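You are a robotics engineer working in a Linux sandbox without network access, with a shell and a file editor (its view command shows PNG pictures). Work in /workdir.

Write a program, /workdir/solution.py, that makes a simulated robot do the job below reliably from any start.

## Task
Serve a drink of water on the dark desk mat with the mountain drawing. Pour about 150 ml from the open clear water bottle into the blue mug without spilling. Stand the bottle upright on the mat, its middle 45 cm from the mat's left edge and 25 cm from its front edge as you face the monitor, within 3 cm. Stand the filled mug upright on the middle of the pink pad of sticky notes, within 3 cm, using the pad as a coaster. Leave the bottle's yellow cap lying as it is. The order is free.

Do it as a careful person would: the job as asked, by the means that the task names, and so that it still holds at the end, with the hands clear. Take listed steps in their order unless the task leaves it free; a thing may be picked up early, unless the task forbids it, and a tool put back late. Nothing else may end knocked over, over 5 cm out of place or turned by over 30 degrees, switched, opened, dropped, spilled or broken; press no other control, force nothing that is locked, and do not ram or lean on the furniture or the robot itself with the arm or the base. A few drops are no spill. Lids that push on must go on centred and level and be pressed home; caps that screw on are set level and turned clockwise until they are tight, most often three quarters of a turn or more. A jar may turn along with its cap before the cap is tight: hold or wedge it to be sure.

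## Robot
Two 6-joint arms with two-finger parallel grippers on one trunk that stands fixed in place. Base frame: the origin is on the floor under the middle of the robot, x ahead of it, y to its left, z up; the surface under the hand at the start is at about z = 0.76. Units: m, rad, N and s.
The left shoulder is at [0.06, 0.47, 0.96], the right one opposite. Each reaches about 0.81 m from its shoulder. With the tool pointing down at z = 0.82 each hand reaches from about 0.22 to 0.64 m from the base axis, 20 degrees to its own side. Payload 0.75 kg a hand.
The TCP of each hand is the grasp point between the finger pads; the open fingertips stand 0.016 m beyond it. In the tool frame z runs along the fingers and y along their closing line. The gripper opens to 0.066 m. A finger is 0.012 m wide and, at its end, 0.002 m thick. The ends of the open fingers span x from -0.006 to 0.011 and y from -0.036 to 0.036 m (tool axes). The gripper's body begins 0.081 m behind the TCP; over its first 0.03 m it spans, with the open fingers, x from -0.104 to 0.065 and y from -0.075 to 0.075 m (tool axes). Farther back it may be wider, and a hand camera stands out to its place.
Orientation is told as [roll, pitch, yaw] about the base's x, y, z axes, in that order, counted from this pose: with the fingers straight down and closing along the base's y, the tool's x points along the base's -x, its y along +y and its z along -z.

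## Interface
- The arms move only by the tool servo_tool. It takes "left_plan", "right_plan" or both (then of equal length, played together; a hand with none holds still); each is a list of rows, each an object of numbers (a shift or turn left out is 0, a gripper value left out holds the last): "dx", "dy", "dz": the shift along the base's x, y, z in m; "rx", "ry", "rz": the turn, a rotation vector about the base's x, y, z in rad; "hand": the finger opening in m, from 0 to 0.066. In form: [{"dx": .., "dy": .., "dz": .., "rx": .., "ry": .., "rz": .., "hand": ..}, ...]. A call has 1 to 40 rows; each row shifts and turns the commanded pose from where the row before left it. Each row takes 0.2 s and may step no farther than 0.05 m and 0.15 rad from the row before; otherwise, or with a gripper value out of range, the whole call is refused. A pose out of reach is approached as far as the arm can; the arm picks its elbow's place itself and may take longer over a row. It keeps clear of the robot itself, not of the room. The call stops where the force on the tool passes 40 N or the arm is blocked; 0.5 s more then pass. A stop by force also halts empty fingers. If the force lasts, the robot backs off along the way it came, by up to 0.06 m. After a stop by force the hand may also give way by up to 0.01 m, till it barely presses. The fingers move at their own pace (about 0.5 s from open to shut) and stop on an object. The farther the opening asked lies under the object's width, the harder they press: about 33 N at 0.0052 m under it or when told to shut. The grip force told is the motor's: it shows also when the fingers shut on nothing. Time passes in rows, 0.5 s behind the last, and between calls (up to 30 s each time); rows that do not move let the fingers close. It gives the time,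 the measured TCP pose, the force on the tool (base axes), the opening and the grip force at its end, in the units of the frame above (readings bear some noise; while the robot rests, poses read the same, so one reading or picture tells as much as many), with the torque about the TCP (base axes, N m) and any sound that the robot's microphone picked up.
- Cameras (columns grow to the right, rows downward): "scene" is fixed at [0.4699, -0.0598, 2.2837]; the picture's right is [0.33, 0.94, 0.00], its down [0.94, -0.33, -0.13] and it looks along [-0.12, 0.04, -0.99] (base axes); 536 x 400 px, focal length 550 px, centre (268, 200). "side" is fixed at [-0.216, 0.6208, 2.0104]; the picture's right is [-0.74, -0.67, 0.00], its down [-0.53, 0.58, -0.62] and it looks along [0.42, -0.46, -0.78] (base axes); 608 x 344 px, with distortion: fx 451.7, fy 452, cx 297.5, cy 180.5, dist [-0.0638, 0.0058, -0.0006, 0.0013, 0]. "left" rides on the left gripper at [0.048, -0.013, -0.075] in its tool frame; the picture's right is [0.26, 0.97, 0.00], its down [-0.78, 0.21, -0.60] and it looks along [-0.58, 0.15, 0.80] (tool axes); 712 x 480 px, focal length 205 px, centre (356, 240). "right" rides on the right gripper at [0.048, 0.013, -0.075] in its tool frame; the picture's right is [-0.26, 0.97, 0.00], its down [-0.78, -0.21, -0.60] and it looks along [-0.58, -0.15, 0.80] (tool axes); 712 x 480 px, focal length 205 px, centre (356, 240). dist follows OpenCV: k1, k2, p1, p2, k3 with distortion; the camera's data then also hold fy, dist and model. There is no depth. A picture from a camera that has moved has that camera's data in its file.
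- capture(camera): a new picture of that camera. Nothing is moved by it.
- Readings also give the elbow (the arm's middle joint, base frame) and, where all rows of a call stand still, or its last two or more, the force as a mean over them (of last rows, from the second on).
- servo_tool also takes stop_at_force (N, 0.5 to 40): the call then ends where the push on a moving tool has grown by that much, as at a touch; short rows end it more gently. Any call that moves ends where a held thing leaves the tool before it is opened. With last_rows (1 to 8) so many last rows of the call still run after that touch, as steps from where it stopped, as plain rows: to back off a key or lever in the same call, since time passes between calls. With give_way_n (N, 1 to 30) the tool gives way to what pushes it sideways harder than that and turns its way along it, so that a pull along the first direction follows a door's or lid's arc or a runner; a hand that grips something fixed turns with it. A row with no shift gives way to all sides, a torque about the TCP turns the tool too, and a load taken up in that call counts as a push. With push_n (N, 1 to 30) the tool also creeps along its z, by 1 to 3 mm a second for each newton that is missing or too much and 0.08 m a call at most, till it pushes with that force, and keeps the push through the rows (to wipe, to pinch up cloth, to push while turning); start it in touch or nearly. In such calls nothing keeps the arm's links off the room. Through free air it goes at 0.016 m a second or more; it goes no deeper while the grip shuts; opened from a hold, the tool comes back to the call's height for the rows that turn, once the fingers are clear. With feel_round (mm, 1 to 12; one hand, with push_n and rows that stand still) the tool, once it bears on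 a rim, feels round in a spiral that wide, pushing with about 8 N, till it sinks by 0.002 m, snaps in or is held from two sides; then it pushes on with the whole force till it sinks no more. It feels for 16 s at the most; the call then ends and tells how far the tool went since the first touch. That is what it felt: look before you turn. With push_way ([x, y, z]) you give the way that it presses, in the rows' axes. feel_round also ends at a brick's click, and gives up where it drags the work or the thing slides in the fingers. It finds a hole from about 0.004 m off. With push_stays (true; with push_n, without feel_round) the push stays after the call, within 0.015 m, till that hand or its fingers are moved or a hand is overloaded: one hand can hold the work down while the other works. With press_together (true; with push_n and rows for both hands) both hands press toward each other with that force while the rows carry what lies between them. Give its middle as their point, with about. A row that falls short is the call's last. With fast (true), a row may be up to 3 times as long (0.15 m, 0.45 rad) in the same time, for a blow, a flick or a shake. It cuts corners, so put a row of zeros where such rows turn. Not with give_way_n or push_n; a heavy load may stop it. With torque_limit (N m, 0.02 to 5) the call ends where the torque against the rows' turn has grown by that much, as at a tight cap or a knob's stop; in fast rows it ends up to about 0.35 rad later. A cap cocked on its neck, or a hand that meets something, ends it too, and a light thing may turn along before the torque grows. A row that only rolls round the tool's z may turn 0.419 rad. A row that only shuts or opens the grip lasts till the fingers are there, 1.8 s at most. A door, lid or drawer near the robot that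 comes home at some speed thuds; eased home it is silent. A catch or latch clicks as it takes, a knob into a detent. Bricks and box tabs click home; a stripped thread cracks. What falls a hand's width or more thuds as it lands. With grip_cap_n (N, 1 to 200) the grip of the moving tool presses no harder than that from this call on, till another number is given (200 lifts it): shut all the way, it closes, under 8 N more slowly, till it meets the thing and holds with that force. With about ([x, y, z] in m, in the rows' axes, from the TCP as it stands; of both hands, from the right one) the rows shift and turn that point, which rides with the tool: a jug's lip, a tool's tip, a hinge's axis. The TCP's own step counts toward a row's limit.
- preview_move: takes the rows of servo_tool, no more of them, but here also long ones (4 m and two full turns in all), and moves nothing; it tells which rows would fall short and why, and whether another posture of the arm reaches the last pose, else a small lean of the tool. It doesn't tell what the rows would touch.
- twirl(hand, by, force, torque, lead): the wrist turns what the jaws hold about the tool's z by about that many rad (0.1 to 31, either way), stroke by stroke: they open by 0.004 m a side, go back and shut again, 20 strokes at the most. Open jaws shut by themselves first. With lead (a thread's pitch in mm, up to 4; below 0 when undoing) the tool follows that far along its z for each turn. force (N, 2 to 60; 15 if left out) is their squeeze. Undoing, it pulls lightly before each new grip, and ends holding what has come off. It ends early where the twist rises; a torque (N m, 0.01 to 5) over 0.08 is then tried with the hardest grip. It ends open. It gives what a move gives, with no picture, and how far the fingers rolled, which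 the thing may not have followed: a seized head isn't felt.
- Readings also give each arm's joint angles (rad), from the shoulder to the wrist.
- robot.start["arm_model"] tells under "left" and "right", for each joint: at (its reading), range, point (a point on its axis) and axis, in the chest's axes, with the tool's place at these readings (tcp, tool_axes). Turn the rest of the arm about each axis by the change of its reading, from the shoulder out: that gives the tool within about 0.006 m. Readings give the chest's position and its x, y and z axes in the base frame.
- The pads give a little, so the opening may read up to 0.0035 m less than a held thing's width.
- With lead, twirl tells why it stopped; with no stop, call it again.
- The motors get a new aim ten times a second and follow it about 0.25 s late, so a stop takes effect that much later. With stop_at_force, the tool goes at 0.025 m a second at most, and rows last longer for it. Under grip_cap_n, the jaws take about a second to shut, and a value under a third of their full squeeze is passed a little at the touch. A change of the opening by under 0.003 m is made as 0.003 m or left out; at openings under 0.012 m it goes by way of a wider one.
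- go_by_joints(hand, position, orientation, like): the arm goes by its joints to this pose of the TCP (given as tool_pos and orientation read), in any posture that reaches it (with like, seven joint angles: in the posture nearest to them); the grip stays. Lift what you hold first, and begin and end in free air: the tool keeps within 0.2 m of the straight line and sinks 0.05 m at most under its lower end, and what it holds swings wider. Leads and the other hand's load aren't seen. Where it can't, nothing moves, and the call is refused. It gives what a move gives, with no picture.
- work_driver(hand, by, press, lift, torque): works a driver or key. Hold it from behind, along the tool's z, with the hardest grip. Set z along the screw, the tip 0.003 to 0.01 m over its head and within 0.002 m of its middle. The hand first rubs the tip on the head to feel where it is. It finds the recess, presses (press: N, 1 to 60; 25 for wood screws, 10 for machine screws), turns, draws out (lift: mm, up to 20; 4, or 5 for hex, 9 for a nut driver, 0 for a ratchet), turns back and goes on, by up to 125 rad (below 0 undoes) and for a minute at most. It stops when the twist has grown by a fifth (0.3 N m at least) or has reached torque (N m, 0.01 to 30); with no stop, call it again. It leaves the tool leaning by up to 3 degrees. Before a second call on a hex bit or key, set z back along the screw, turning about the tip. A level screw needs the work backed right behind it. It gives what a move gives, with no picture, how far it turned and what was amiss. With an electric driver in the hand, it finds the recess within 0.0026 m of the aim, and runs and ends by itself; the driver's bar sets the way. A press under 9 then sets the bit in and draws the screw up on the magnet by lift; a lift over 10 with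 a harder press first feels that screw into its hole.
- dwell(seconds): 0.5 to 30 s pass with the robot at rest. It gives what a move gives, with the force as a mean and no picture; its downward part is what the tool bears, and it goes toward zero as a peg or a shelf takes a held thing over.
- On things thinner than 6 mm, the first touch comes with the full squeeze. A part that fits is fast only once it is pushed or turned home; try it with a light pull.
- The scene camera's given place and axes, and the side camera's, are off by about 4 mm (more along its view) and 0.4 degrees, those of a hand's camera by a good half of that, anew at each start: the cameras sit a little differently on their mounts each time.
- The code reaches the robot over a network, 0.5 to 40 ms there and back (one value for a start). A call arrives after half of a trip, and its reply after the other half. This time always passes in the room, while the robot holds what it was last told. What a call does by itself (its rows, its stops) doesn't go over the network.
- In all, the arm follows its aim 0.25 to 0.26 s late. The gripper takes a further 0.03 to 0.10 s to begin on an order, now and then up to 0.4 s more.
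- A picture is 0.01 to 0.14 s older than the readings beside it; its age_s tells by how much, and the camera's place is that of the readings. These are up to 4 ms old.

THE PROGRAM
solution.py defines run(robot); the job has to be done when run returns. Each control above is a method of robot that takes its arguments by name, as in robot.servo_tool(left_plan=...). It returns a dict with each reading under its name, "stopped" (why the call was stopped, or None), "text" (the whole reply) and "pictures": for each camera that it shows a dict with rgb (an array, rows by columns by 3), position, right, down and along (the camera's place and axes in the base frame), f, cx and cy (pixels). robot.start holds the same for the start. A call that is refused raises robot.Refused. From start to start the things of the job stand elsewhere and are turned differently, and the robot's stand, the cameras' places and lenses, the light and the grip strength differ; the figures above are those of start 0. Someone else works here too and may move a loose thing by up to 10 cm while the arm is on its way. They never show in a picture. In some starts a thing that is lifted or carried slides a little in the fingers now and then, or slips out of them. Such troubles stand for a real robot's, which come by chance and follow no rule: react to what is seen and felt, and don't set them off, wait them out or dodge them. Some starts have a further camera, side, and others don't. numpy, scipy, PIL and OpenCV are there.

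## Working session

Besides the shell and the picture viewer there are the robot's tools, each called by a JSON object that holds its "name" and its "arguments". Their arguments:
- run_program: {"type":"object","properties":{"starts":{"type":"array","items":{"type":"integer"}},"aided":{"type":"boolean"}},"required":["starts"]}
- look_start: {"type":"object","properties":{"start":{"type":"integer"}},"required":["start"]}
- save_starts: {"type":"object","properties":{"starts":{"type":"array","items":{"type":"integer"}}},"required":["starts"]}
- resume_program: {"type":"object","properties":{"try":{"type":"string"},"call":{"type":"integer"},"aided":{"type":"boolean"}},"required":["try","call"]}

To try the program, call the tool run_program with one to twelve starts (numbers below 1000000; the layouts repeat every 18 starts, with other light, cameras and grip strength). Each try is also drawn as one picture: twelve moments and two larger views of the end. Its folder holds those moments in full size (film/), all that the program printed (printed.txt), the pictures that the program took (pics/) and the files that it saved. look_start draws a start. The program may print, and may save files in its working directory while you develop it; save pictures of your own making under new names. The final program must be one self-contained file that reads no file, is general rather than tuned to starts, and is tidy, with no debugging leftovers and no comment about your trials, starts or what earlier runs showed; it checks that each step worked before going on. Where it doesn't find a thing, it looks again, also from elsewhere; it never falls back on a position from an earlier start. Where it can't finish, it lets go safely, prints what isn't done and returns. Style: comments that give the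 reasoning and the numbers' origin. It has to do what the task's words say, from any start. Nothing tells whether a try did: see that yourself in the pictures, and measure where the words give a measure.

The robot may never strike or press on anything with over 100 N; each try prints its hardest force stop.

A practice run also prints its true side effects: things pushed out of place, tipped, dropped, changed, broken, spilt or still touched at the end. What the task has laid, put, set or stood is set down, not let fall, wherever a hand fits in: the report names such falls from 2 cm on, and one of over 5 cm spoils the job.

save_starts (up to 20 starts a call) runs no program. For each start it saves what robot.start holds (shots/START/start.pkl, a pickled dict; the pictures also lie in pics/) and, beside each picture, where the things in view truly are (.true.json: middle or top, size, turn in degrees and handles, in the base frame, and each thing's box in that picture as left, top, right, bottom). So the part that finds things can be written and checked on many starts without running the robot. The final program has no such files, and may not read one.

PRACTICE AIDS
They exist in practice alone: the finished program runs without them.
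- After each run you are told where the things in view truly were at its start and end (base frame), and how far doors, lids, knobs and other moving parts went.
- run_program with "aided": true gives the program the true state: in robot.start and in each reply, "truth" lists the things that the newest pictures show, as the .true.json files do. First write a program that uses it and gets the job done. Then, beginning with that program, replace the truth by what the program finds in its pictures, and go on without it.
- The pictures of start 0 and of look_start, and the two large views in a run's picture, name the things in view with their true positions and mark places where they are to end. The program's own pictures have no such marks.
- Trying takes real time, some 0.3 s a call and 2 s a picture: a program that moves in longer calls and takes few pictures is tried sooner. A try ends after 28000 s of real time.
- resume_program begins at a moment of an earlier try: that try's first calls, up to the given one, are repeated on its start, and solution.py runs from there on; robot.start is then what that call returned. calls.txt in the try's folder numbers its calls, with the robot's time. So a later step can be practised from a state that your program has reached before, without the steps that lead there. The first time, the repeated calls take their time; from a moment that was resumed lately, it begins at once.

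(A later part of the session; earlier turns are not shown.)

```bash
cd /workdir && ls -la . src dev runs && cat src/p1_vision.py
```

```text
.:
total 52
drwxr-xr-x  9 agent agent  4096 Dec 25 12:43 .
drwxr-xr-x 22 root  root   4096 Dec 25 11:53 ..
drwxr-xr-x  2 agent agent  4096 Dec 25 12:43 dev
drwxr-xr-x  2 agent agent  4096 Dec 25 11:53 pics
drwxr-xr-x  6 agent agent  4096 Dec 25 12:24 runs
drwxr-xr-x 20 agent agent  4096 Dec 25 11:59 shots
-rw-r--r--  1 agent agent 12099 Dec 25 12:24 solution.py
drwxr-xr-x  2 agent agent  4096 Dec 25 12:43 src
drwxr-xr-x  3 agent agent  4096 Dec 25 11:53 start0
-rw-r--r--  1 agent agent   853 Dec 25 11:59 summ.py
drwxr-xr-x  2 agent agent  4096 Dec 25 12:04 v

dev:
total 88
drwxr-xr-x 2 agent agent 4096 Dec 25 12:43 .
drwxr-xr-x 9 agent agent 4096 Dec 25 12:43 ..
-rw-r--r-- 1 agent agent 3073 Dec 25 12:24 arm.py
-rw-r--r-- 1 agent agent  830 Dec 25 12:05 common.py
-rw-r--r-- 1 agent agent 2491 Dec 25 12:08 e2.py
-rw-r--r-- 1 agent agent 4728 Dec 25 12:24 e3.py
-rw-r--r-- 1 agent agent  737 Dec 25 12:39 kin.py
-rw-r--r-- 1 agent agent 4298 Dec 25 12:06 reg.py
-rw-r--r-- 1 agent agent 1040 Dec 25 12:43 s1.py
-rw-r--r-- 1 agent agent  460 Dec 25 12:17 show.py
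-rw-r--r-- 1 agent agent 1041 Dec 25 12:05 t1.py
-rw-r--r-- 1 agent agent  973 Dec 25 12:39 t10.py
-rw-r--r-- 1 agent agent  591 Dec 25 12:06 t2.py
-rw-r--r-- 1 agent agent 1288 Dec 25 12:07 t3.py
-rw-r--r-- 1 agent agent  492 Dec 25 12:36 t4.py
-rw-r--r-- 1 agent agent 2283 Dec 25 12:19 t5.py
-rw-r--r-- 1 agent agent  290 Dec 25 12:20 t6.py
-rw-r--r-- 1 agent agent 2278 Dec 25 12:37 t7.py
-rw-r--r-- 1 agent agent  940 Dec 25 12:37 t8.py
-rw-r--r-- 1 agent agent 2104 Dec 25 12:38 t9.py

runs:
total 24
drwxr-xr-x 6 agent agent 4096 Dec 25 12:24 .
drwxr-xr-x 9 agent agent 4096 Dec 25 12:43 ..
drwxr-xr-x 4 agent agent 4096 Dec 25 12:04 002_start0
drwxr-xr-x 4 agent agent 4096 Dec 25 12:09 003_start5
drwxr-xr-x 4 agent agent 4096 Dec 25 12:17 004_start5
drwxr-xr-x 4 agent agent 4096 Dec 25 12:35 005_start0

src:
total 28
drwxr-xr-x 2 agent agent  4096 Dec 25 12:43 .
drwxr-xr-x 9 agent agent  4096 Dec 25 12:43 ..
-rw-r--r-- 1 agent agent 18807 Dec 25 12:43 p1_vision.py
"""Serve a drink of water on the desk mat.

The right hand takes the bottle from the side and pours by rolling its wrist, while the left
hand's camera watches the bottle's mouth and the water level. The mug is too wide for the
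jaws, so it is carried by its wall, one finger inside.

The arms' readings are degrees and millimetres off. All places are therefore reckoned in a
map, the overhead picture of the mat, and a hand finds its true pose by matching its own
picture of the mat's drawing against that map.

Units are m and rad. A pose is a pair (TCP position, matrix whose columns are the tool axes).
"""
import copy

import cv2
import numpy as np
from scipy.optimize import least_squares
from scipy.spatial.transform import Rotation

# ---------------------------------------------------------------------------------------------
# The things. Sizes were measured in calibrated pictures; heights count from a thing's foot.
# ---------------------------------------------------------------------------------------------
MAT_Z = 0.763                        # the desk at 0.76, plus 3 mm of mat
MAT_HALF = np.array([0.199, 0.449])  # half depth, half width
PAD_HALF, PAD_H = 0.038, 0.010
CAP_R, CAP_H = 0.016, 0.013
MUG_R, MUG_H = 0.039, 0.095
MUG_BORE, MUG_FLOOR = 0.0345, 0.007  # inner radius, height of the inner floor
HANDLE_OUT = 0.077                   # from the mug's axis to the outside of its handle
BOTTLE_R, BOTTLE_H = 0.032, 0.213
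LABEL_LOW, LABEL_TOP = 0.059, 0.111  # the label has a green stripe along both edges
RING_R, RING_Z = 0.0155, 0.2005      # the yellow ring that the cap left on the neck
MOUTH_R = 0.012

# What the task asks for.
DRINK_ML = 150.0
BOTTLE_FROM_LEFT, BOTTLE_FROM_FRONT = 0.45, 0.25

UP = np.array([0.0, 0.0, 1.0])
deg = np.radians


def heading(angle):
    """Level unit vector(s) at this angle from the base's x."""
    angle = np.asarray(angle, float)
    return np.stack([np.cos(angle), np.sin(angle), np.zeros_like(angle)], -1)


def bearing(vector):
    return np.arctan2(vector[..., 1], vector[..., 0])


def wrap(angle):
    return (angle + np.pi) % (2 * np.pi) - np.pi


def level_distance(a, b):
    return np.linalg.norm((np.asarray(a) - b)[..., :2], axis=-1)


def unit(vector):
    return vector / np.linalg.norm(vector, axis=-1, keepdims=True)


def turn(rotvec):
    return Rotation.from_rotvec(rotvec).as_matrix()


def turn_between(old, new):
    return Rotation.from_matrix(new @ old.T).as_rotvec()


def grid(centre, half, z, cell):
    """Points on a level rectangle; the first index runs along x, the second along y."""
    half = np.broadcast_to(half, 2)
    x, y = (c + np.arange(-h, h + cell / 2, cell) for c, h in zip(centre[:2], half))
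    return np.stack(np.broadcast_arrays(x[:, None], y[None, :], z), -1)


def climb(score, start, spread, rounds=14, count=240):
    """Maximise score(rows of parameters) by the cross-entropy method, which needs no smooth
    slope and so suits scores read off pictures. Returns the best parameters and their score."""
    rng = np.random.default_rng(0)
    best = mean = np.asarray(start, float)
    cov = np.diag(np.square(spread))
    for _ in range(rounds):
        tries = np.vstack([best, rng.multivariate_normal(mean, cov, count, method="cholesky")])
        scores = score(tries)
        top = tries[np.argsort(-scores)[:count // 10]]
        best, mean, cov = top[0], top.mean(0), 0.3 * cov + 0.7 * np.cov(top.T)
    return best, float(scores.max())


# ---------------------------------------------------------------------------------------------
# Pictures
# ---------------------------------------------------------------------------------------------
class View:
    """A picture with its camera's pose, and the colour cues drawn from it."""

    def __init__(self, picture):
        self.pos = np.array(picture["position"], float)
        axes = np.array([picture["right"], picture["down"], picture["along"]], float).T
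        self.axes = Rotation.from_matrix(axes).as_matrix()
        self.f = float(picture["f"])
        self.centre = np.array([picture["cx"], picture["cy"]]) - 0.5  # in pixel indices
        self.rgb = np.asarray(picture["rgb"], np.float32)
        r, g, b = cv2.split(cv2.GaussianBlur(self.rgb, (0, 0), 0.6))
        # Cues are ratios, so that brightness drops out; the added 20 tames the grain in dark
        # parts. Each ramp runs from what the mat or the wood may show under a colour cast
        # up to what the thing itself shows.
        ramp = lambda value, low, high: np.clip((value - low) / (high - low), 0, 1)
        self.blue = ramp((b - (r + g) / 2) / (b + 20), 0.30, 0.42)
        self.pink = ramp((np.minimum(r, b) - g) / (g + 20), 0.04, 0.12)
        self.green = ramp((g - np.maximum(r, b)) / (g + 20), 0.0, 0.20)
        self.yellow = ramp((np.minimum(r, g) - b) / (r + 20), -0.05, 0.50)
        self.warm = np.clip((r - b) / (r + b + 20) / 0.25, -1, 1)  # wood +, mat -
        self.red = np.log(r + 20)  # in red, white stands out against both the mat and the mug
        self.light = np.log((r + g + b) / 3 + 10)

    def moved(self, shift, rotation):
        other = copy.copy(self)
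        other.pos, other.axes = self.pos + shift, rotation @ self.axes
        return other

    def project(self, points):
        local = (points - self.pos) @ self.axes
        return local[..., :2] / np.maximum(local[..., 2:], 1e-4) * self.f + self.centre

    def on_level(self, pixels, z):
        """Where the rays through these pixels come down to height z."""
        flat = (pixels - self.centre) / self.f
        rays = np.concatenate([flat, np.ones_like(flat[..., :1])], -1) @ self.axes.T
        return self.pos + rays * (z - self.pos[2]) / np.minimum(rays[..., 2:], -1e-3)

    def sees(self, points, border=2):
        pixels = self.project(points)
        size = np.array(self.rgb.shape[1::-1]) - 1
        return np.all((pixels > border) & (pixels < size - border), -1)

    def read(self, image, points):
        """The image's values where these points show; the border's value beyond it."""
        pixels = np.clip(self.project(points), -10, 5000).astype(np.float32)
        values = cv2.remap(image, pixels.reshape(len(points), -1, 2), None, cv2.INTER_LINEAR,
                           borderMode=cv2.BORDER_REPLICATE)
        return values.reshape(points.shape[:-1] + image.shape[2:])


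def outline(half, inset, count):
    """Points along a rectangle's four sides, this far inside, short of the corners."""
    hx, hy = np.broadcast_to(half, 2)
    run, zero = np.linspace(-0.9, 0.9, count), np.zeros(count)
    sides = [(run * hx, zero + s * (hy - inset)) for s in (1, -1)]
    sides += [(zero + s * (hx - inset), run * hy) for s in (1, -1)]
    return np.vstack([np.stack([x, y, zero], -1) for x, y in sides])


def laid_out(points, tries, z):
    """Flat points shifted and turned by each row (x, y, yaw) of tries."""
    x, y, yaw = tries.T[:, :, None]
    return np.stack(np.broadcast_arrays(x + points[:, 0] * np.cos(yaw) - points[:, 1] * np.sin(yaw),
                                        y + points[:, 0] * np.sin(yaw) + points[:, 1] * np.cos(yaw),
                                        z), -1)


def find_mat(view):
    """The mat's middle and yaw, or None: the rectangle of its size that is dark blue inside and
    has wood along its edges. Edges that are hidden or out of the picture just do not count."""
    cell = 0.004
    points = grid((0.4, 0.0), (0.5, 1.0), MAT_Z, cell)
    warm = view.read(view.warm, points) * view.sees(points)
    size = lambda grow: tuple(int(n) | 1 for n in (2 * (MAT_HALF + grow) / cell)[::-1])
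    total = lambda grow: cv2.boxFilter(warm, -1, size(grow), normalize=False,
                                       borderType=cv2.BORDER_CONSTANT)
    rough = total(0.012) - 2 * total(0.0) + 0.9 * total(-0.012)
    start = points[np.unravel_index(rough.argmax(), rough.shape)]

    def score(tries):
        inner, outer = (laid_out(outline(MAT_HALF, s, 50), tries, MAT_Z) for s in (0.003, -0.003))
        step = view.read(view.warm, outer) - view.read(view.warm, inner)
        return np.mean(step * view.sees(outer), 1)

    best, quality = climb(score, (start[0], start[1], 0.0), (0.008, 0.008, 0.02))
    return (np.array([best[0], best[1], MAT_Z]), best[2]) if quality > 0.15 else None


class MatMap:
    """The overhead picture of the mat, laid flat, against which hand pictures are matched."""
    CELL = 0.002  # about one overhead pixel
    HALF = 12     # patches are 5 cm wide, which takes in a tree or two waves

    def __init__(self, view, middle):
        self.points = grid(middle, MAT_HALF, MAT_Z, self.CELL)
        self.image = self.flatten(view)
        seen, n = view.sees(self.points), self.HALF
        rows, columns = (range(n, size - n, 10) for size in self.image.shape)
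        self.patches = [(i, j) for i in rows for j in columns
                        if seen[i - n:i + n + 1, j - n:j + n + 1].all()
                        and self.image[i - n:i + n + 1, j - n:j + n + 1].std() > 10]

    def flatten(self, view):
        return cv2.GaussianBlur(view.read(view.rgb, self.points)[..., 1], (0, 0), 0.8)

    def correlate(self, view, reach):
        """Middles of the patches in view, and how well each fits when slid up to reach cells."""
        flat = np.pad(self.flatten(view), reach, mode="edge")
        n, middles, fits = self.HALF, [], []
        for i, j in self.patches:
            ray = self.points[i, j] - view.pos
            smear = ray @ ray / abs(ray[2]) / view.f  # a pixel's length on the mat
            if smear < 0.012 and view.sees(self.points[i, j], 6):
                middles.append(self.points[i, j])
                fits.append(cv2.matchTemplate(
                    flat[i - n:i + n + 1 + 2 * reach, j - n:j + n + 1 + 2 * reach],
                    self.image[i - n:i + n + 1, j - n:j + n + 1], cv2.TM_CCOEFF_NORMED))
        return np.array(middles), np.nan_to_num(np.array(fits))

    def rough_turn(self, view, span):
        """The turn of the camera, within span degrees, that makes the most patches fit. All
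        patches vote together because the waves and trees look alike one by one."""
        reach = 36
        middles, fits = self.correlate(view, reach)
        if len(middles) == 0:
            return np.zeros(3)
        fits = np.array([cv2.dilate(np.clip(fit, 0, 1) ** 3, np.ones((5, 5))) for fit in fits])
        steps = deg(np.arange(-span, span + 1.0))
        turns = np.stack(np.meshgrid(steps, steps, steps), -1).reshape(-1, 3)
        rays = (middles - view.pos) @ turn(turns)
        landed = view.pos + rays * (MAT_Z - view.pos[2]) / np.minimum(rays[..., 2:], -1e-3)
        slid = np.clip(np.round((landed - middles)[..., :2] / self.CELL) + reach, 0, 2 * reach)
        slid = slid.astype(int)
        return turns[fits[np.arange(len(middles)), slid[..., 0], slid[..., 1]].sum(1).argmax()]

    def matches(self, view, reach):
        """Map points, the pixels where they show, and 2 x 2 weights from the sharpness of each
        match: a patch with one straight line says nothing about sliding along it."""
        points, found, weights = [], [], []
        for middle, fit in zip(*self.correlate(view, reach)):
            i, j = np.unravel_index(fit.argmax(), fit.shape)
            if fit[i, j] < 0.75 or not (0 < i < 2 * reach and 0 < j < 2 * reach):
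                continue
            n = fit[i - 1:i + 2, j - 1:j + 2].astype(float)
            slope = np.array([n[2, 1] - n[0, 1], n[1, 2] - n[1, 0]]) / 2
            mixed = (n[2, 2] + n[0, 0] - n[0, 2] - n[2, 0]) / 4
            bend = -np.array([[n[2, 1] + n[0, 1] - 2 * n[1, 1], mixed],
                              [mixed, n[1, 2] + n[1, 0] - 2 * n[1, 1]]])
            sharp, ways = np.linalg.eigh(bend)
            sharp = np.maximum(sharp, 1e-3)
            slide = np.array([i, j]) - reach + np.clip(ways @ (ways.T @ slope / sharp), -1, 1)
            points.append(middle)
            found.append(middle + np.r_[slide * self.CELL, 0])
            weights.append((ways * np.sqrt(sharp / 0.1)).T)
        return np.array(points), view.project(np.reshape(found, (-1, 3))), np.array(weights)

    def locate(self, view, span):
        """The view with its camera's true pose, or None if too little of the drawing shows."""
        change = np.r_[0, 0, 0, self.rough_turn(view, span)]
        for reach in (8, 5, 3, 3):
            points, pixels, weights = self.matches(view.moved(change[:3], turn(change[3:])), reach)
            if len(points) < 20:
                return None

            def misfit(x):
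                # Matches are good to 0.7 mm; the last terms keep a poor view from running off.
                off = (view.moved(x[:3], turn(x[3:])).on_level(pixels, MAT_Z) - points)[:, :2]
                return np.r_[np.einsum("nij,nj->ni", weights, off).ravel() / 0.0007,
                             x[:3] / 0.02, x[3:] / 0.1]

            result = least_squares(misfit, change, loss="cauchy", x_scale=0.01)
            change = result.x
        agreeing = np.sum(np.linalg.norm(result.fun[:-6].reshape(-1, 2), axis=1) < 2)
        return view.moved(change[:3], turn(change[3:])) if agreeing >= 20 else None


# ---------------------------------------------------------------------------------------------
# Finding the things. Each finder searches a rectangle (centre, half sizes) in any view and
# returns a foot point with a quality, for the caller to judge.
# ---------------------------------------------------------------------------------------------
CELL = 0.002
AROUND = heading(np.linspace(0, 2 * np.pi, 48, endpoint=False))


def ring_mean(image, inner, outer):
    """At each cell of a flat image, its mean between these radii around that cell."""
    n = int(outer / CELL) + 1
    radius = np.hypot(*np.mgrid[-n:n + 1, -n:n + 1]) * CELL
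    kernel = np.clip(np.minimum(radius - inner, outer - radius) / CELL + 0.5, 0, 1)
    return cv2.filter2D(image, -1, (kernel / kernel.sum()).astype(np.float32),
                        borderType=cv2.BORDER_REPLICATE)


def flat_cue(view, cue, centre, half, height):
    """A cue laid flat at this height over the mat, 6 cm beyond the rectangle all round."""
    points = grid(centre, np.asarray(half) + 0.06, MAT_Z + height, CELL)
    return view.read(cue, points) * view.sees(points).astype(np.float32)


def peak(score, centre, half):
    """The best place within the rectangle of a score made from flat cues."""
    points = grid(centre, np.asarray(half) + 0.06, MAT_Z, CELL)
    score = np.where(np.all(np.abs(points - centre)[..., :2] <= half, -1), score, -np.inf)
    return points[np.unravel_index(score.argmax(), score.shape)], float(score.max())


def find_pad(view, centre, half):
    """The quality is the share of the pad's border that shows; with the mug on it, corners do."""
    pink = flat_cue(view, view.pink, centre, half, PAD_H)
    start, _ = peak(ring_mean(pink, -1, PAD_HALF * 1.3), centre, half)
    inside = grid((0, 0), PAD_HALF - 0.004, 0, 0.0068).reshape(-1, 3)

    def score(tries):
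        share = lambda points: view.read(view.pink, laid_out(points, tries, MAT_Z + PAD_H)).mean(1)
        border = share(outline(PAD_HALF, 0.002, 14)) - share(outline(PAD_HALF, -0.003, 14))
        return (border + share(inside)) / 2

    best, quality = max((climb(score, (start[0], start[1], yaw), (0.01, 0.01, 0.3))
                         for yaw in deg([0, 30, 60])), key=lambda fit: fit[1])
    return np.array([best[0], best[1], MAT_Z]), quality


def find_cap(view, centre, half):
    """A full yellow disc, unlike the ring on the bottle's neck."""
    yellow = flat_cue(view, view.yellow, centre, half, CAP_H)
    return peak(ring_mean(yellow, -1, CAP_R * 0.75) - ring_mean(yellow, 0.022, 0.028), centre, half)


def find_bottle(view, centre, half):
    """The bottle is clear, so look for its yellow ring, at the height that it has when upright."""
    yellow = flat_cue(view, view.yellow, centre, half, RING_Z)
    inside = ring_mean(yellow, -1, 0.008)
    outside = ring_mean(yellow, RING_R + 0.005, RING_R + 0.009)
    ring = ring_mean(yellow, RING_R - 0.002, RING_R + 0.002)
    return peak(ring - (np.maximum(inside, outside) + outside) / 2, centre, half)


def find_mug(view, centre, half, base):
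    """A white rim of the right size, with blue nearby; base is the height that it stands on."""
    red = flat_cue(view, view.red, centre, half, base + MUG_H)
    blue = flat_cue(view, view.blue, centre, half, base + MUG_H)
    rim = ring_mean(red, MUG_R - 0.004, MUG_R - 0.001) - ring_mean(red, MUG_R + 0.002, MUG_R + 0.005)
    # Seen from straight above, the handle's 3 % of the surround is all the blue there is.
    near_blue = np.clip(ring_mean(blue, MUG_R, MUG_R + 0.025) / 0.03, 0, 1)
    foot, quality = peak(rim * near_blue - ring_mean(blue, -1, MUG_R - 0.01), centre, half)
    return foot + base * UP, quality


def fit_rim(view, foot, free_height=False):
    """Refine the mug's foot from the outer edge of its white rim. With free_height the rim's
    size gives the distance too. The quality is the share of the rim that fits to 0.8 mm."""
    top = foot + MUG_H * UP
    ways = heading(np.linspace(0, 2 * np.pi, 120, endpoint=False))
    for span in (0.006, 0.003, 0.002):
        radii = MUG_R + np.linspace(-span, span, 41)
        points = top + ways[:, None] * radii[:, None]
        drop = -np.gradient(cv2.blur(np.exp(view.read(view.red, points)), (5, 1)), axis=1)
        pixels = view.project(points[np.arange(len(ways)), drop.argmax(1)])

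        def misfit(x, z=top[2]):
            radius = level_distance(view.on_level(pixels, x[2]), x)
            return np.r_[(radius - MUG_R) / 0.0003, (x[2] - z) / (0.01 if free_height else 1e-5)]

        result = least_squares(misfit, top, loss="cauchy", x_scale=0.001)
        top = result.x
    return top - MUG_H * UP, float(np.mean(np.abs(result.fun[:-1]) * 0.0003 < 0.0008))


def find_handle(view, foot):
    """The bearing of the mug's handle. Parts that would show against the mug's own body say
    nothing, so a handle hidden behind it wins by all other bearings showing no blue."""
    angles = deg(np.arange(0, 360, 3))
    arc = deg(np.linspace(-65, 65, 15))  # the handle is a half loop, from 25 to 85 mm high
    out, height = MUG_R + 0.032 * np.cos(arc), 0.055 + 0.027 * np.sin(arc)
    points = foot + heading(angles)[:, None] * out[:, None] + height[:, None] * UP
    pixels = view.project(points)
    off_axis = np.min([level_distance(view.on_level(pixels, foot[2] + z), foot)
                       for z in np.linspace(0, MUG_H, 20)], 0)
    telling = (off_axis > MUG_R + 0.003) & view.sees(points)
    votes = np.sum((view.read(view.blue, points) - 0.3) * telling, 1)
    return angles[np.argmax(sum(np.roll(votes, k) for k in range(-2, 3)))]
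```

```bash
cd /workdir && cat dev/common.py dev/arm.py dev/kin.py dev/e3.py dev/s1.py
```

```text
import pickle, json, glob, numpy as np, cv2
from scipy.spatial.transform import Rotation as Rot
def load(st): return pickle.load(open(f'/workdir/shots/{st}/start.pkl','rb'))
def truth(st):
    T={}
    for f in glob.glob(f'/workdir/shots/{st}/pics/*.true.json'):
        for t in json.load(open(f))['things']:
            if 'centre' in t: T[t['name']]=t
    return T
def pic(path):
    p=json.load(open(path.replace('.png','.json'))); p={k:(np.array(v) if isinstance(v,list) else v) for k,v in p.items()}
    p['rgb']=np.ascontiguousarray(cv2.imread(path)[:,:,::-1]); return p
def sheet(ims,cols,out,rgb=True):
    ims=list(ims)
    while len(ims)%cols: ims.append(np.zeros_like(ims[0]))
    im=np.vstack([np.hstack(ims[i:i+cols]) for i in range(0,len(ims),cols)])
    cv2.imwrite(out,im[:,:,::-1] if rgb and im.ndim==3 else im)
import pickle
R0=np.diag([-1.,1,-1]); UP=np.array([0,0,1.])
np.set_printoptions(precision=4,suppress=True,linewidth=200)
def rv(w): return Rot.from_rotvec(w).as_matrix()
def toolR(az,down):
    return Rot.from_euler('ZY',[az,-(np.pi/2-down)]).as_matrix()@R0
LOG=[]; OUT=open('out.txt','w')
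def print(*a): OUT.write(' '.join(str(x) for x in a)+'\n'); OUT.flush()
class Rig:
    def __init__(s,robot):
        s.robot=robot; s.r=robot.start; s.fix={h:(np.zeros(3),np.eye(3)) for h in ('left','right')}
    def read(s,h): return np.array(s.r[h+'_tool_pos']), Rot.from_euler('xyz',s.r[h+'_orientation']).as_matrix()@R0
    def pose(s,h):
        p,R=s.read(h); return p+s.fix[h][0], s.fix[h][1]@R
    def took(s,r):
        s.r=r; LOG.append(dict(cam='move',cmd=getattr(s,'last',None),r={k:v for k,v in r.items() if k not in('pictures','truth')})); s.last=None
        extra=[l for l in r['text'].split('\n') if not l.startswith(('left','right','chest','t:','stops so'))]
        if extra or r['stopped']: print('   TEXT',r['t'],extra,r['stopped'])
    def step(s,h,d,w,step=0.025,turn=0.1,**kw):
        n=int(max(1,np.ceil(np.linalg.norm(d)/step),np.ceil(np.linalg.norm(w)/turn)))
        row=dict(zip(('dx','dy','dz','rx','ry','rz'),map(float,np.r_[d,w]/n)))
        while n>0:
            s.last=(h,d,w,n)
            s.took(s.robot.servo_tool(**{h+'_plan':[row]*min(n,40)},**kw)); n-=40
    def go(s,h,p,R,tries=1,tol=0.001,**kw):
        for _ in range(tries):
            q,Q=s.pose(h); w=Rot.from_matrix(R@Q.T).as_rotvec()
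            if np.linalg.norm(p-q)<tol and np.linalg.norm(w)<0.01: break
            s.step(h,p-q,w,**kw)
    def grip(s,h,w,**kw): s.took(s.robot.servo_tool(**{h+'_plan':[{'hand':w}]},**kw))
    def snap(s,cam,tag=''):
        c=s.robot.capture(camera=cam)
        LOG.append(dict(cam=cam,tag=tag,pic=c['pictures'][cam],truth=c.get('truth'),r={k:v for k,v in s.r.items() if k not in('pictures','truth')}))
        s.truth=c.get('truth')
        return View(c['pictures'][cam])
    def look(s,h,tag=''):
        v=s.snap(h,tag); w,n,x=s.map.locate(v)
        if w is None or n<15: print('look',h,tag,'FAILED',n); return v
        p,R=s.read(h); D=w.R@v.R.T
        s.fix[h]=(w.pos+D@(p-v.pos)-p,D)
        print('look',h,tag,n,np.round(s.fix[h][0]*1000,1),np.round(np.degrees(x[3:]),1),s.r[h+'_joint angles'])
        return w
def T(lst,name): return ([{k:t[k] for k in ('centre','tilt','yaw')} for t in lst if t['name']==name and 'centre' in t]+[None])[0]
def setup(robot):
    g=Rig(robot); tr=robot.start['truth']
    g.go('left',np.array([0.24,0.55,1.06]),toolR(0,np.pi/2)); g.go('right',np.array([0.24,-0.55,1.06]),toolR(0,np.pi/2))
    sc=g.snap('scene'); tr=g.truth+tr
    pad=np.array(T(tr,'sticky notes')['centre']); pad[2]=0.773
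    G=grid(pad[0]-.07,pad[0]+.07,pad[1]-.07,pad[1]+.07,0.773,0.001); im=sc.sample(G).astype(int)
    mk=(im[...,0]-im[...,1]>15)&(im[...,2]>im[...,1]); off=G[mk].mean(0)-pad
    g.map=Map(sc.moved(-off,np.zeros(3)),T(tr,'desk mat')['centre']); LOG.append(dict(cam='map',map=g.map.__dict__))
    return g,tr
import numpy as np
from scipy.spatial.transform import Rotation as Rot
R0=np.diag([-1.,1,-1]); L1=np.hypot(0.3,0.06); L2=0.3; L3=0.1997; BEND=np.arctan2(0.06,0.3)
M=np.array([[0,0,1.],[0,1,0],[-1,0,0]])
def ik(side,p,R,sign):
    S=np.array([0.06,0.47*side,0.96]); w=p-L3*R[:,2]-S
    az=np.arctan2(w[1],w[0]); r=np.hypot(w[0],w[1]); d=np.linalg.norm(w); el=np.arctan2(w[2],r)
    up=el+np.arccos((L1**2+d*d-L2**2)/(2*L1*d)); fo=el-np.arccos((L2**2+d*d-L1**2)/(2*L2*d))
    j2=np.pi/2-up-BEND; j4=np.pi/2-j2-fo
    W=Rot.from_euler('ZY',[az,-fo]).as_matrix().T@R@M.T
    j6=sign*np.arccos(W[0,0]); j5=np.arctan2(sign*W[1,0],-sign*W[2,0]); j7=np.arctan2(sign*W[0,1],sign*W[0,2])
    return np.array([-side*az,j2,j4,-side*j5,j6,-side*j7])
def run(robot):
    try: main(robot)
    finally: pickle.dump(LOG,open('log.pkl','wb'))
def main(robot):
    g,tr=setup(robot); Z=np.zeros(3)
    g.look('left','park'); g.look('right','park')
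    b=np.array(T(tr,'water bottle')['centre']); b[2]=MAT_Z
    m=np.array(T(tr,'mug')['centre']); m[2]=MAT_Z
    pad=np.array(T(tr,'sticky notes')['centre']); pad[2]=0.773
    # mug by its rim, tool leaning
    R=toolR(np.radians(-45),np.radians(62)); P=m+UP*0.085-R[:,1]*0.0365
    g.go('left',P+UP*0.09,R); g.look('left','overmug'); g.grip('left',0.03)
    g.go('left',P+UP*0.04,R,tries=3); g.look('left','overmug2')
    g.go('left',P,R,tries=3,step=0.01); g.look('left','inmug'); print(T(g.truth,'mug'))
    g.grip('left',0.0); print(g.r['left_gripper_width'],g.r['left_finger_force']); g.look('left','gripmug'); print(T(g.truth,'mug'))
    g.go('left',P+UP*0.035,R,tries=2,step=0.008); g.look('left','liftmug'); print(T(g.truth,'mug'),g.r['left_gripper_width'],g.r['left_finger_force'])
    R=toolR(np.radians(-60),np.radians(62)); P=pad+UP*0.085-R[:,1]*0.0365
    g.go('left',P+UP*0.025,R,step=0.015); g.look('left','overpad'); g.go('left',P+UP*0.012,R,tries=3); print(T(g.truth,'mug'))
    for i in range(9):
        g.step('left',-UP*0.003,Z); print('down',g.pose('left')[0]-P,g.r['left_contact_force'])
    g.look('left','set'); print(T(g.truth,'mug'))
    g.grip('left',0.03); print('open',g.pose('left')[0]-P); g.step('left',UP*0.07,Z,step=0.01); g.grip('left',0.066); g.look('left','released'); print(T(g.truth,'mug'))
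    m=np.array(T(g.truth,'mug')['centre']); m[2]=0.773
    view=toolR(np.radians(-60),np.radians(50))[:,2]; RL=toolR(np.radians(-60),np.radians(60))
    pl=m+UP*0.095-0.18*view-RL@[0.048,-0.013,-0.075]
    g.go('left',pl,RL,tries=2); g.look('left','empty')
    az=np.arctan2(b[1]+0.47,b[0]-0.06)+0.15; R=toolR(az,np.radians(17)); a=np.array([np.cos(az),np.sin(az),0])
    G=b+UP*0.09+a*0.005
    p=G-0.14*a+UP*0.06
    g.took(robot.go_by_joints(hand='right',position=[0.33,-0.42,1.04],orientation=list(Rot.from_matrix(R@R0.T).as_euler('xyz')),like=[0.5,0,0,2.2,0,-0.7,0]))
    g.go('right',p,R); g.look('right','far')
    for back,up in ((0.09,0.01),(0.05,0),(0.03,0),(0.015,0),(0,0)):
        g.go('right',G-back*a+up*UP,R,tries=3,step=0.01)
        g.look('right',f'back{back}'); q,Q=g.pose('right'); print('   err',(q-(G-back*a+up*UP))*1000,T(g.truth,'water bottle'))
    g.grip('right',0.0); print(g.r['right_gripper_width'],g.r['right_finger_force'])
    g.look('right','shut'); print(T(g.truth,'water bottle'))
    g.go('right',G+UP*0.035,R,tries=2,step=0.008); g.look('right','lift'); print(T(g.truth,'water bottle'))
    az=np.radians(58); a=np.array([np.cos(az),np.sin(az),0]); t=np.cross(UP,a); R=toolR(az,np.radians(17))
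    def at(th,h,off):
        Rt=rv(-a*np.radians(th)); lip=m+UP*(0.095+h)-t*off
        return lip-Rt@(UP*0.123+t*0.012-a*0.005),Rt@R
    H=m-t*0.145+a*0.005; H[2]=MAT_Z+0.125
    g.go('right',H,R,tries=2,step=0.015); g.look('right','H0'); g.snap('left','H0')
    g.go('right',H,rv(-a*np.radians(62))@R,turn=0.06); g.look('right','H62'); g.snap('left','H62'); print(T(g.truth,'water bottle'))
    g.go('right',*at(68,0.035,0.012),tries=3,step=0.01,turn=0.03); g.look('right','H68'); g.snap('left','H68'); print(T(g.truth,'water bottle'))
    prev=at(68,0.035,0.012)
    for th in range(71,93,3):
        new=at(th,max(0.02,0.035-(th-68)*0.0015),0.012)
        g.step('right',new[0]-prev[0],Rot.from_matrix(new[1]@prev[1].T).as_rotvec(),turn=0.02); prev=new
        g.snap('left',f'th{th}'); print(th,g.r['t'],T(g.truth,'water bottle'),(g.pose('right')[0]-new[0])*1000,np.degrees(Rot.from_matrix(g.pose('right')[1]@new[1].T).as_rotvec()))
        if th>=77:
          for k in 'bc':
            g.took(robot.dwell(seconds=2.5)); g.snap('left',f'th{th}{k}')
    g.snap('scene','pour'); g.snap('side','pour'); g.snap('right','pour')
    g.go('right',*at(68,0.04,0.012),turn=0.08); g.snap('left','after68')
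    g.go('right',H,rv(-a*np.radians(62))@R); g.go('right',H,R,turn=0.08); g.snap('left','after0'); g.look('right','up')
    goal=np.array([0.461,-0.055,MAT_Z]); G=goal+UP*0.09+a*0.005
    g.go('right',G+UP*0.025,R,step=0.015); g.look('right','overgoal'); g.go('right',G+UP*0.012,R,tries=3); print(T(g.truth,'water bottle'))
    for i in range(9):
        g.step('right',-UP*0.003,Z); print('down',g.pose('right')[0]-G,g.r['right_contact_force'])
    g.look('right','set'); print(T(g.truth,'water bottle'))
    g.grip('right',0.066); print('open',g.pose('right')[0]-G); g.look('right','open'); print(T(g.truth,'water bottle'))
    g.step('right',-a*0.08,Z,step=0.008); g.look('right','away'); print(T(g.truth,'water bottle')); g.snap('left','end'); g.snap('scene','end')
from common import *
import sys,time; sys.path.insert(0,'../src')
from p1_vision import *
np.set_printoptions(precision=0,suppress=True)
for st in sorted(int(p.split('/')[-1]) for p in glob.glob('/workdir/shots/*')):
    s=load(st); T=truth(st); v=View(s['pictures']['scene']); t0=time.time()
    m=find_mat(v)
    if m is None: print(st,'NO MAT'); continue
    c,yaw=m; tm=np.array(T['desk mat']['centre']) if 'desk mat' in T else np.array([0.411,0.045,0]); off=(c-tm)[:2]
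    o=f'{st:3d} mat{off*1000} {np.degrees(yaw):4.1f}'
    e=lambda p,t:((p[:2]-np.array(t[:2]))-off)*1000
    p,q=find_pad(v,c,MAT_HALF); o+=f' | pad {q:.2f}{e(p,T["sticky notes"]["centre"])}'
    p,q=find_cap(v,c,MAT_HALF); o+=f' | cap {q:.2f}{e(p,tm+[-0.061,-0.226,0])}'
    p,q=find_bottle(v,c,MAT_HALF); o+=f' | bot {q:.2f}{e(p,T["water bottle"]["centre"])}'
    p,q=find_mug(v,c,MAT_HALF,0); p,q2=fit_rim(v,p); o+=f' | mug {q:.2f} {q2:.2f}{e(p,np.array(T["mug"]["centre"])-[0,0.018,0])} {np.degrees(find_handle(v,p)):.0f}'
    print(o,f'{time.time()-t0:.1f}s')
```

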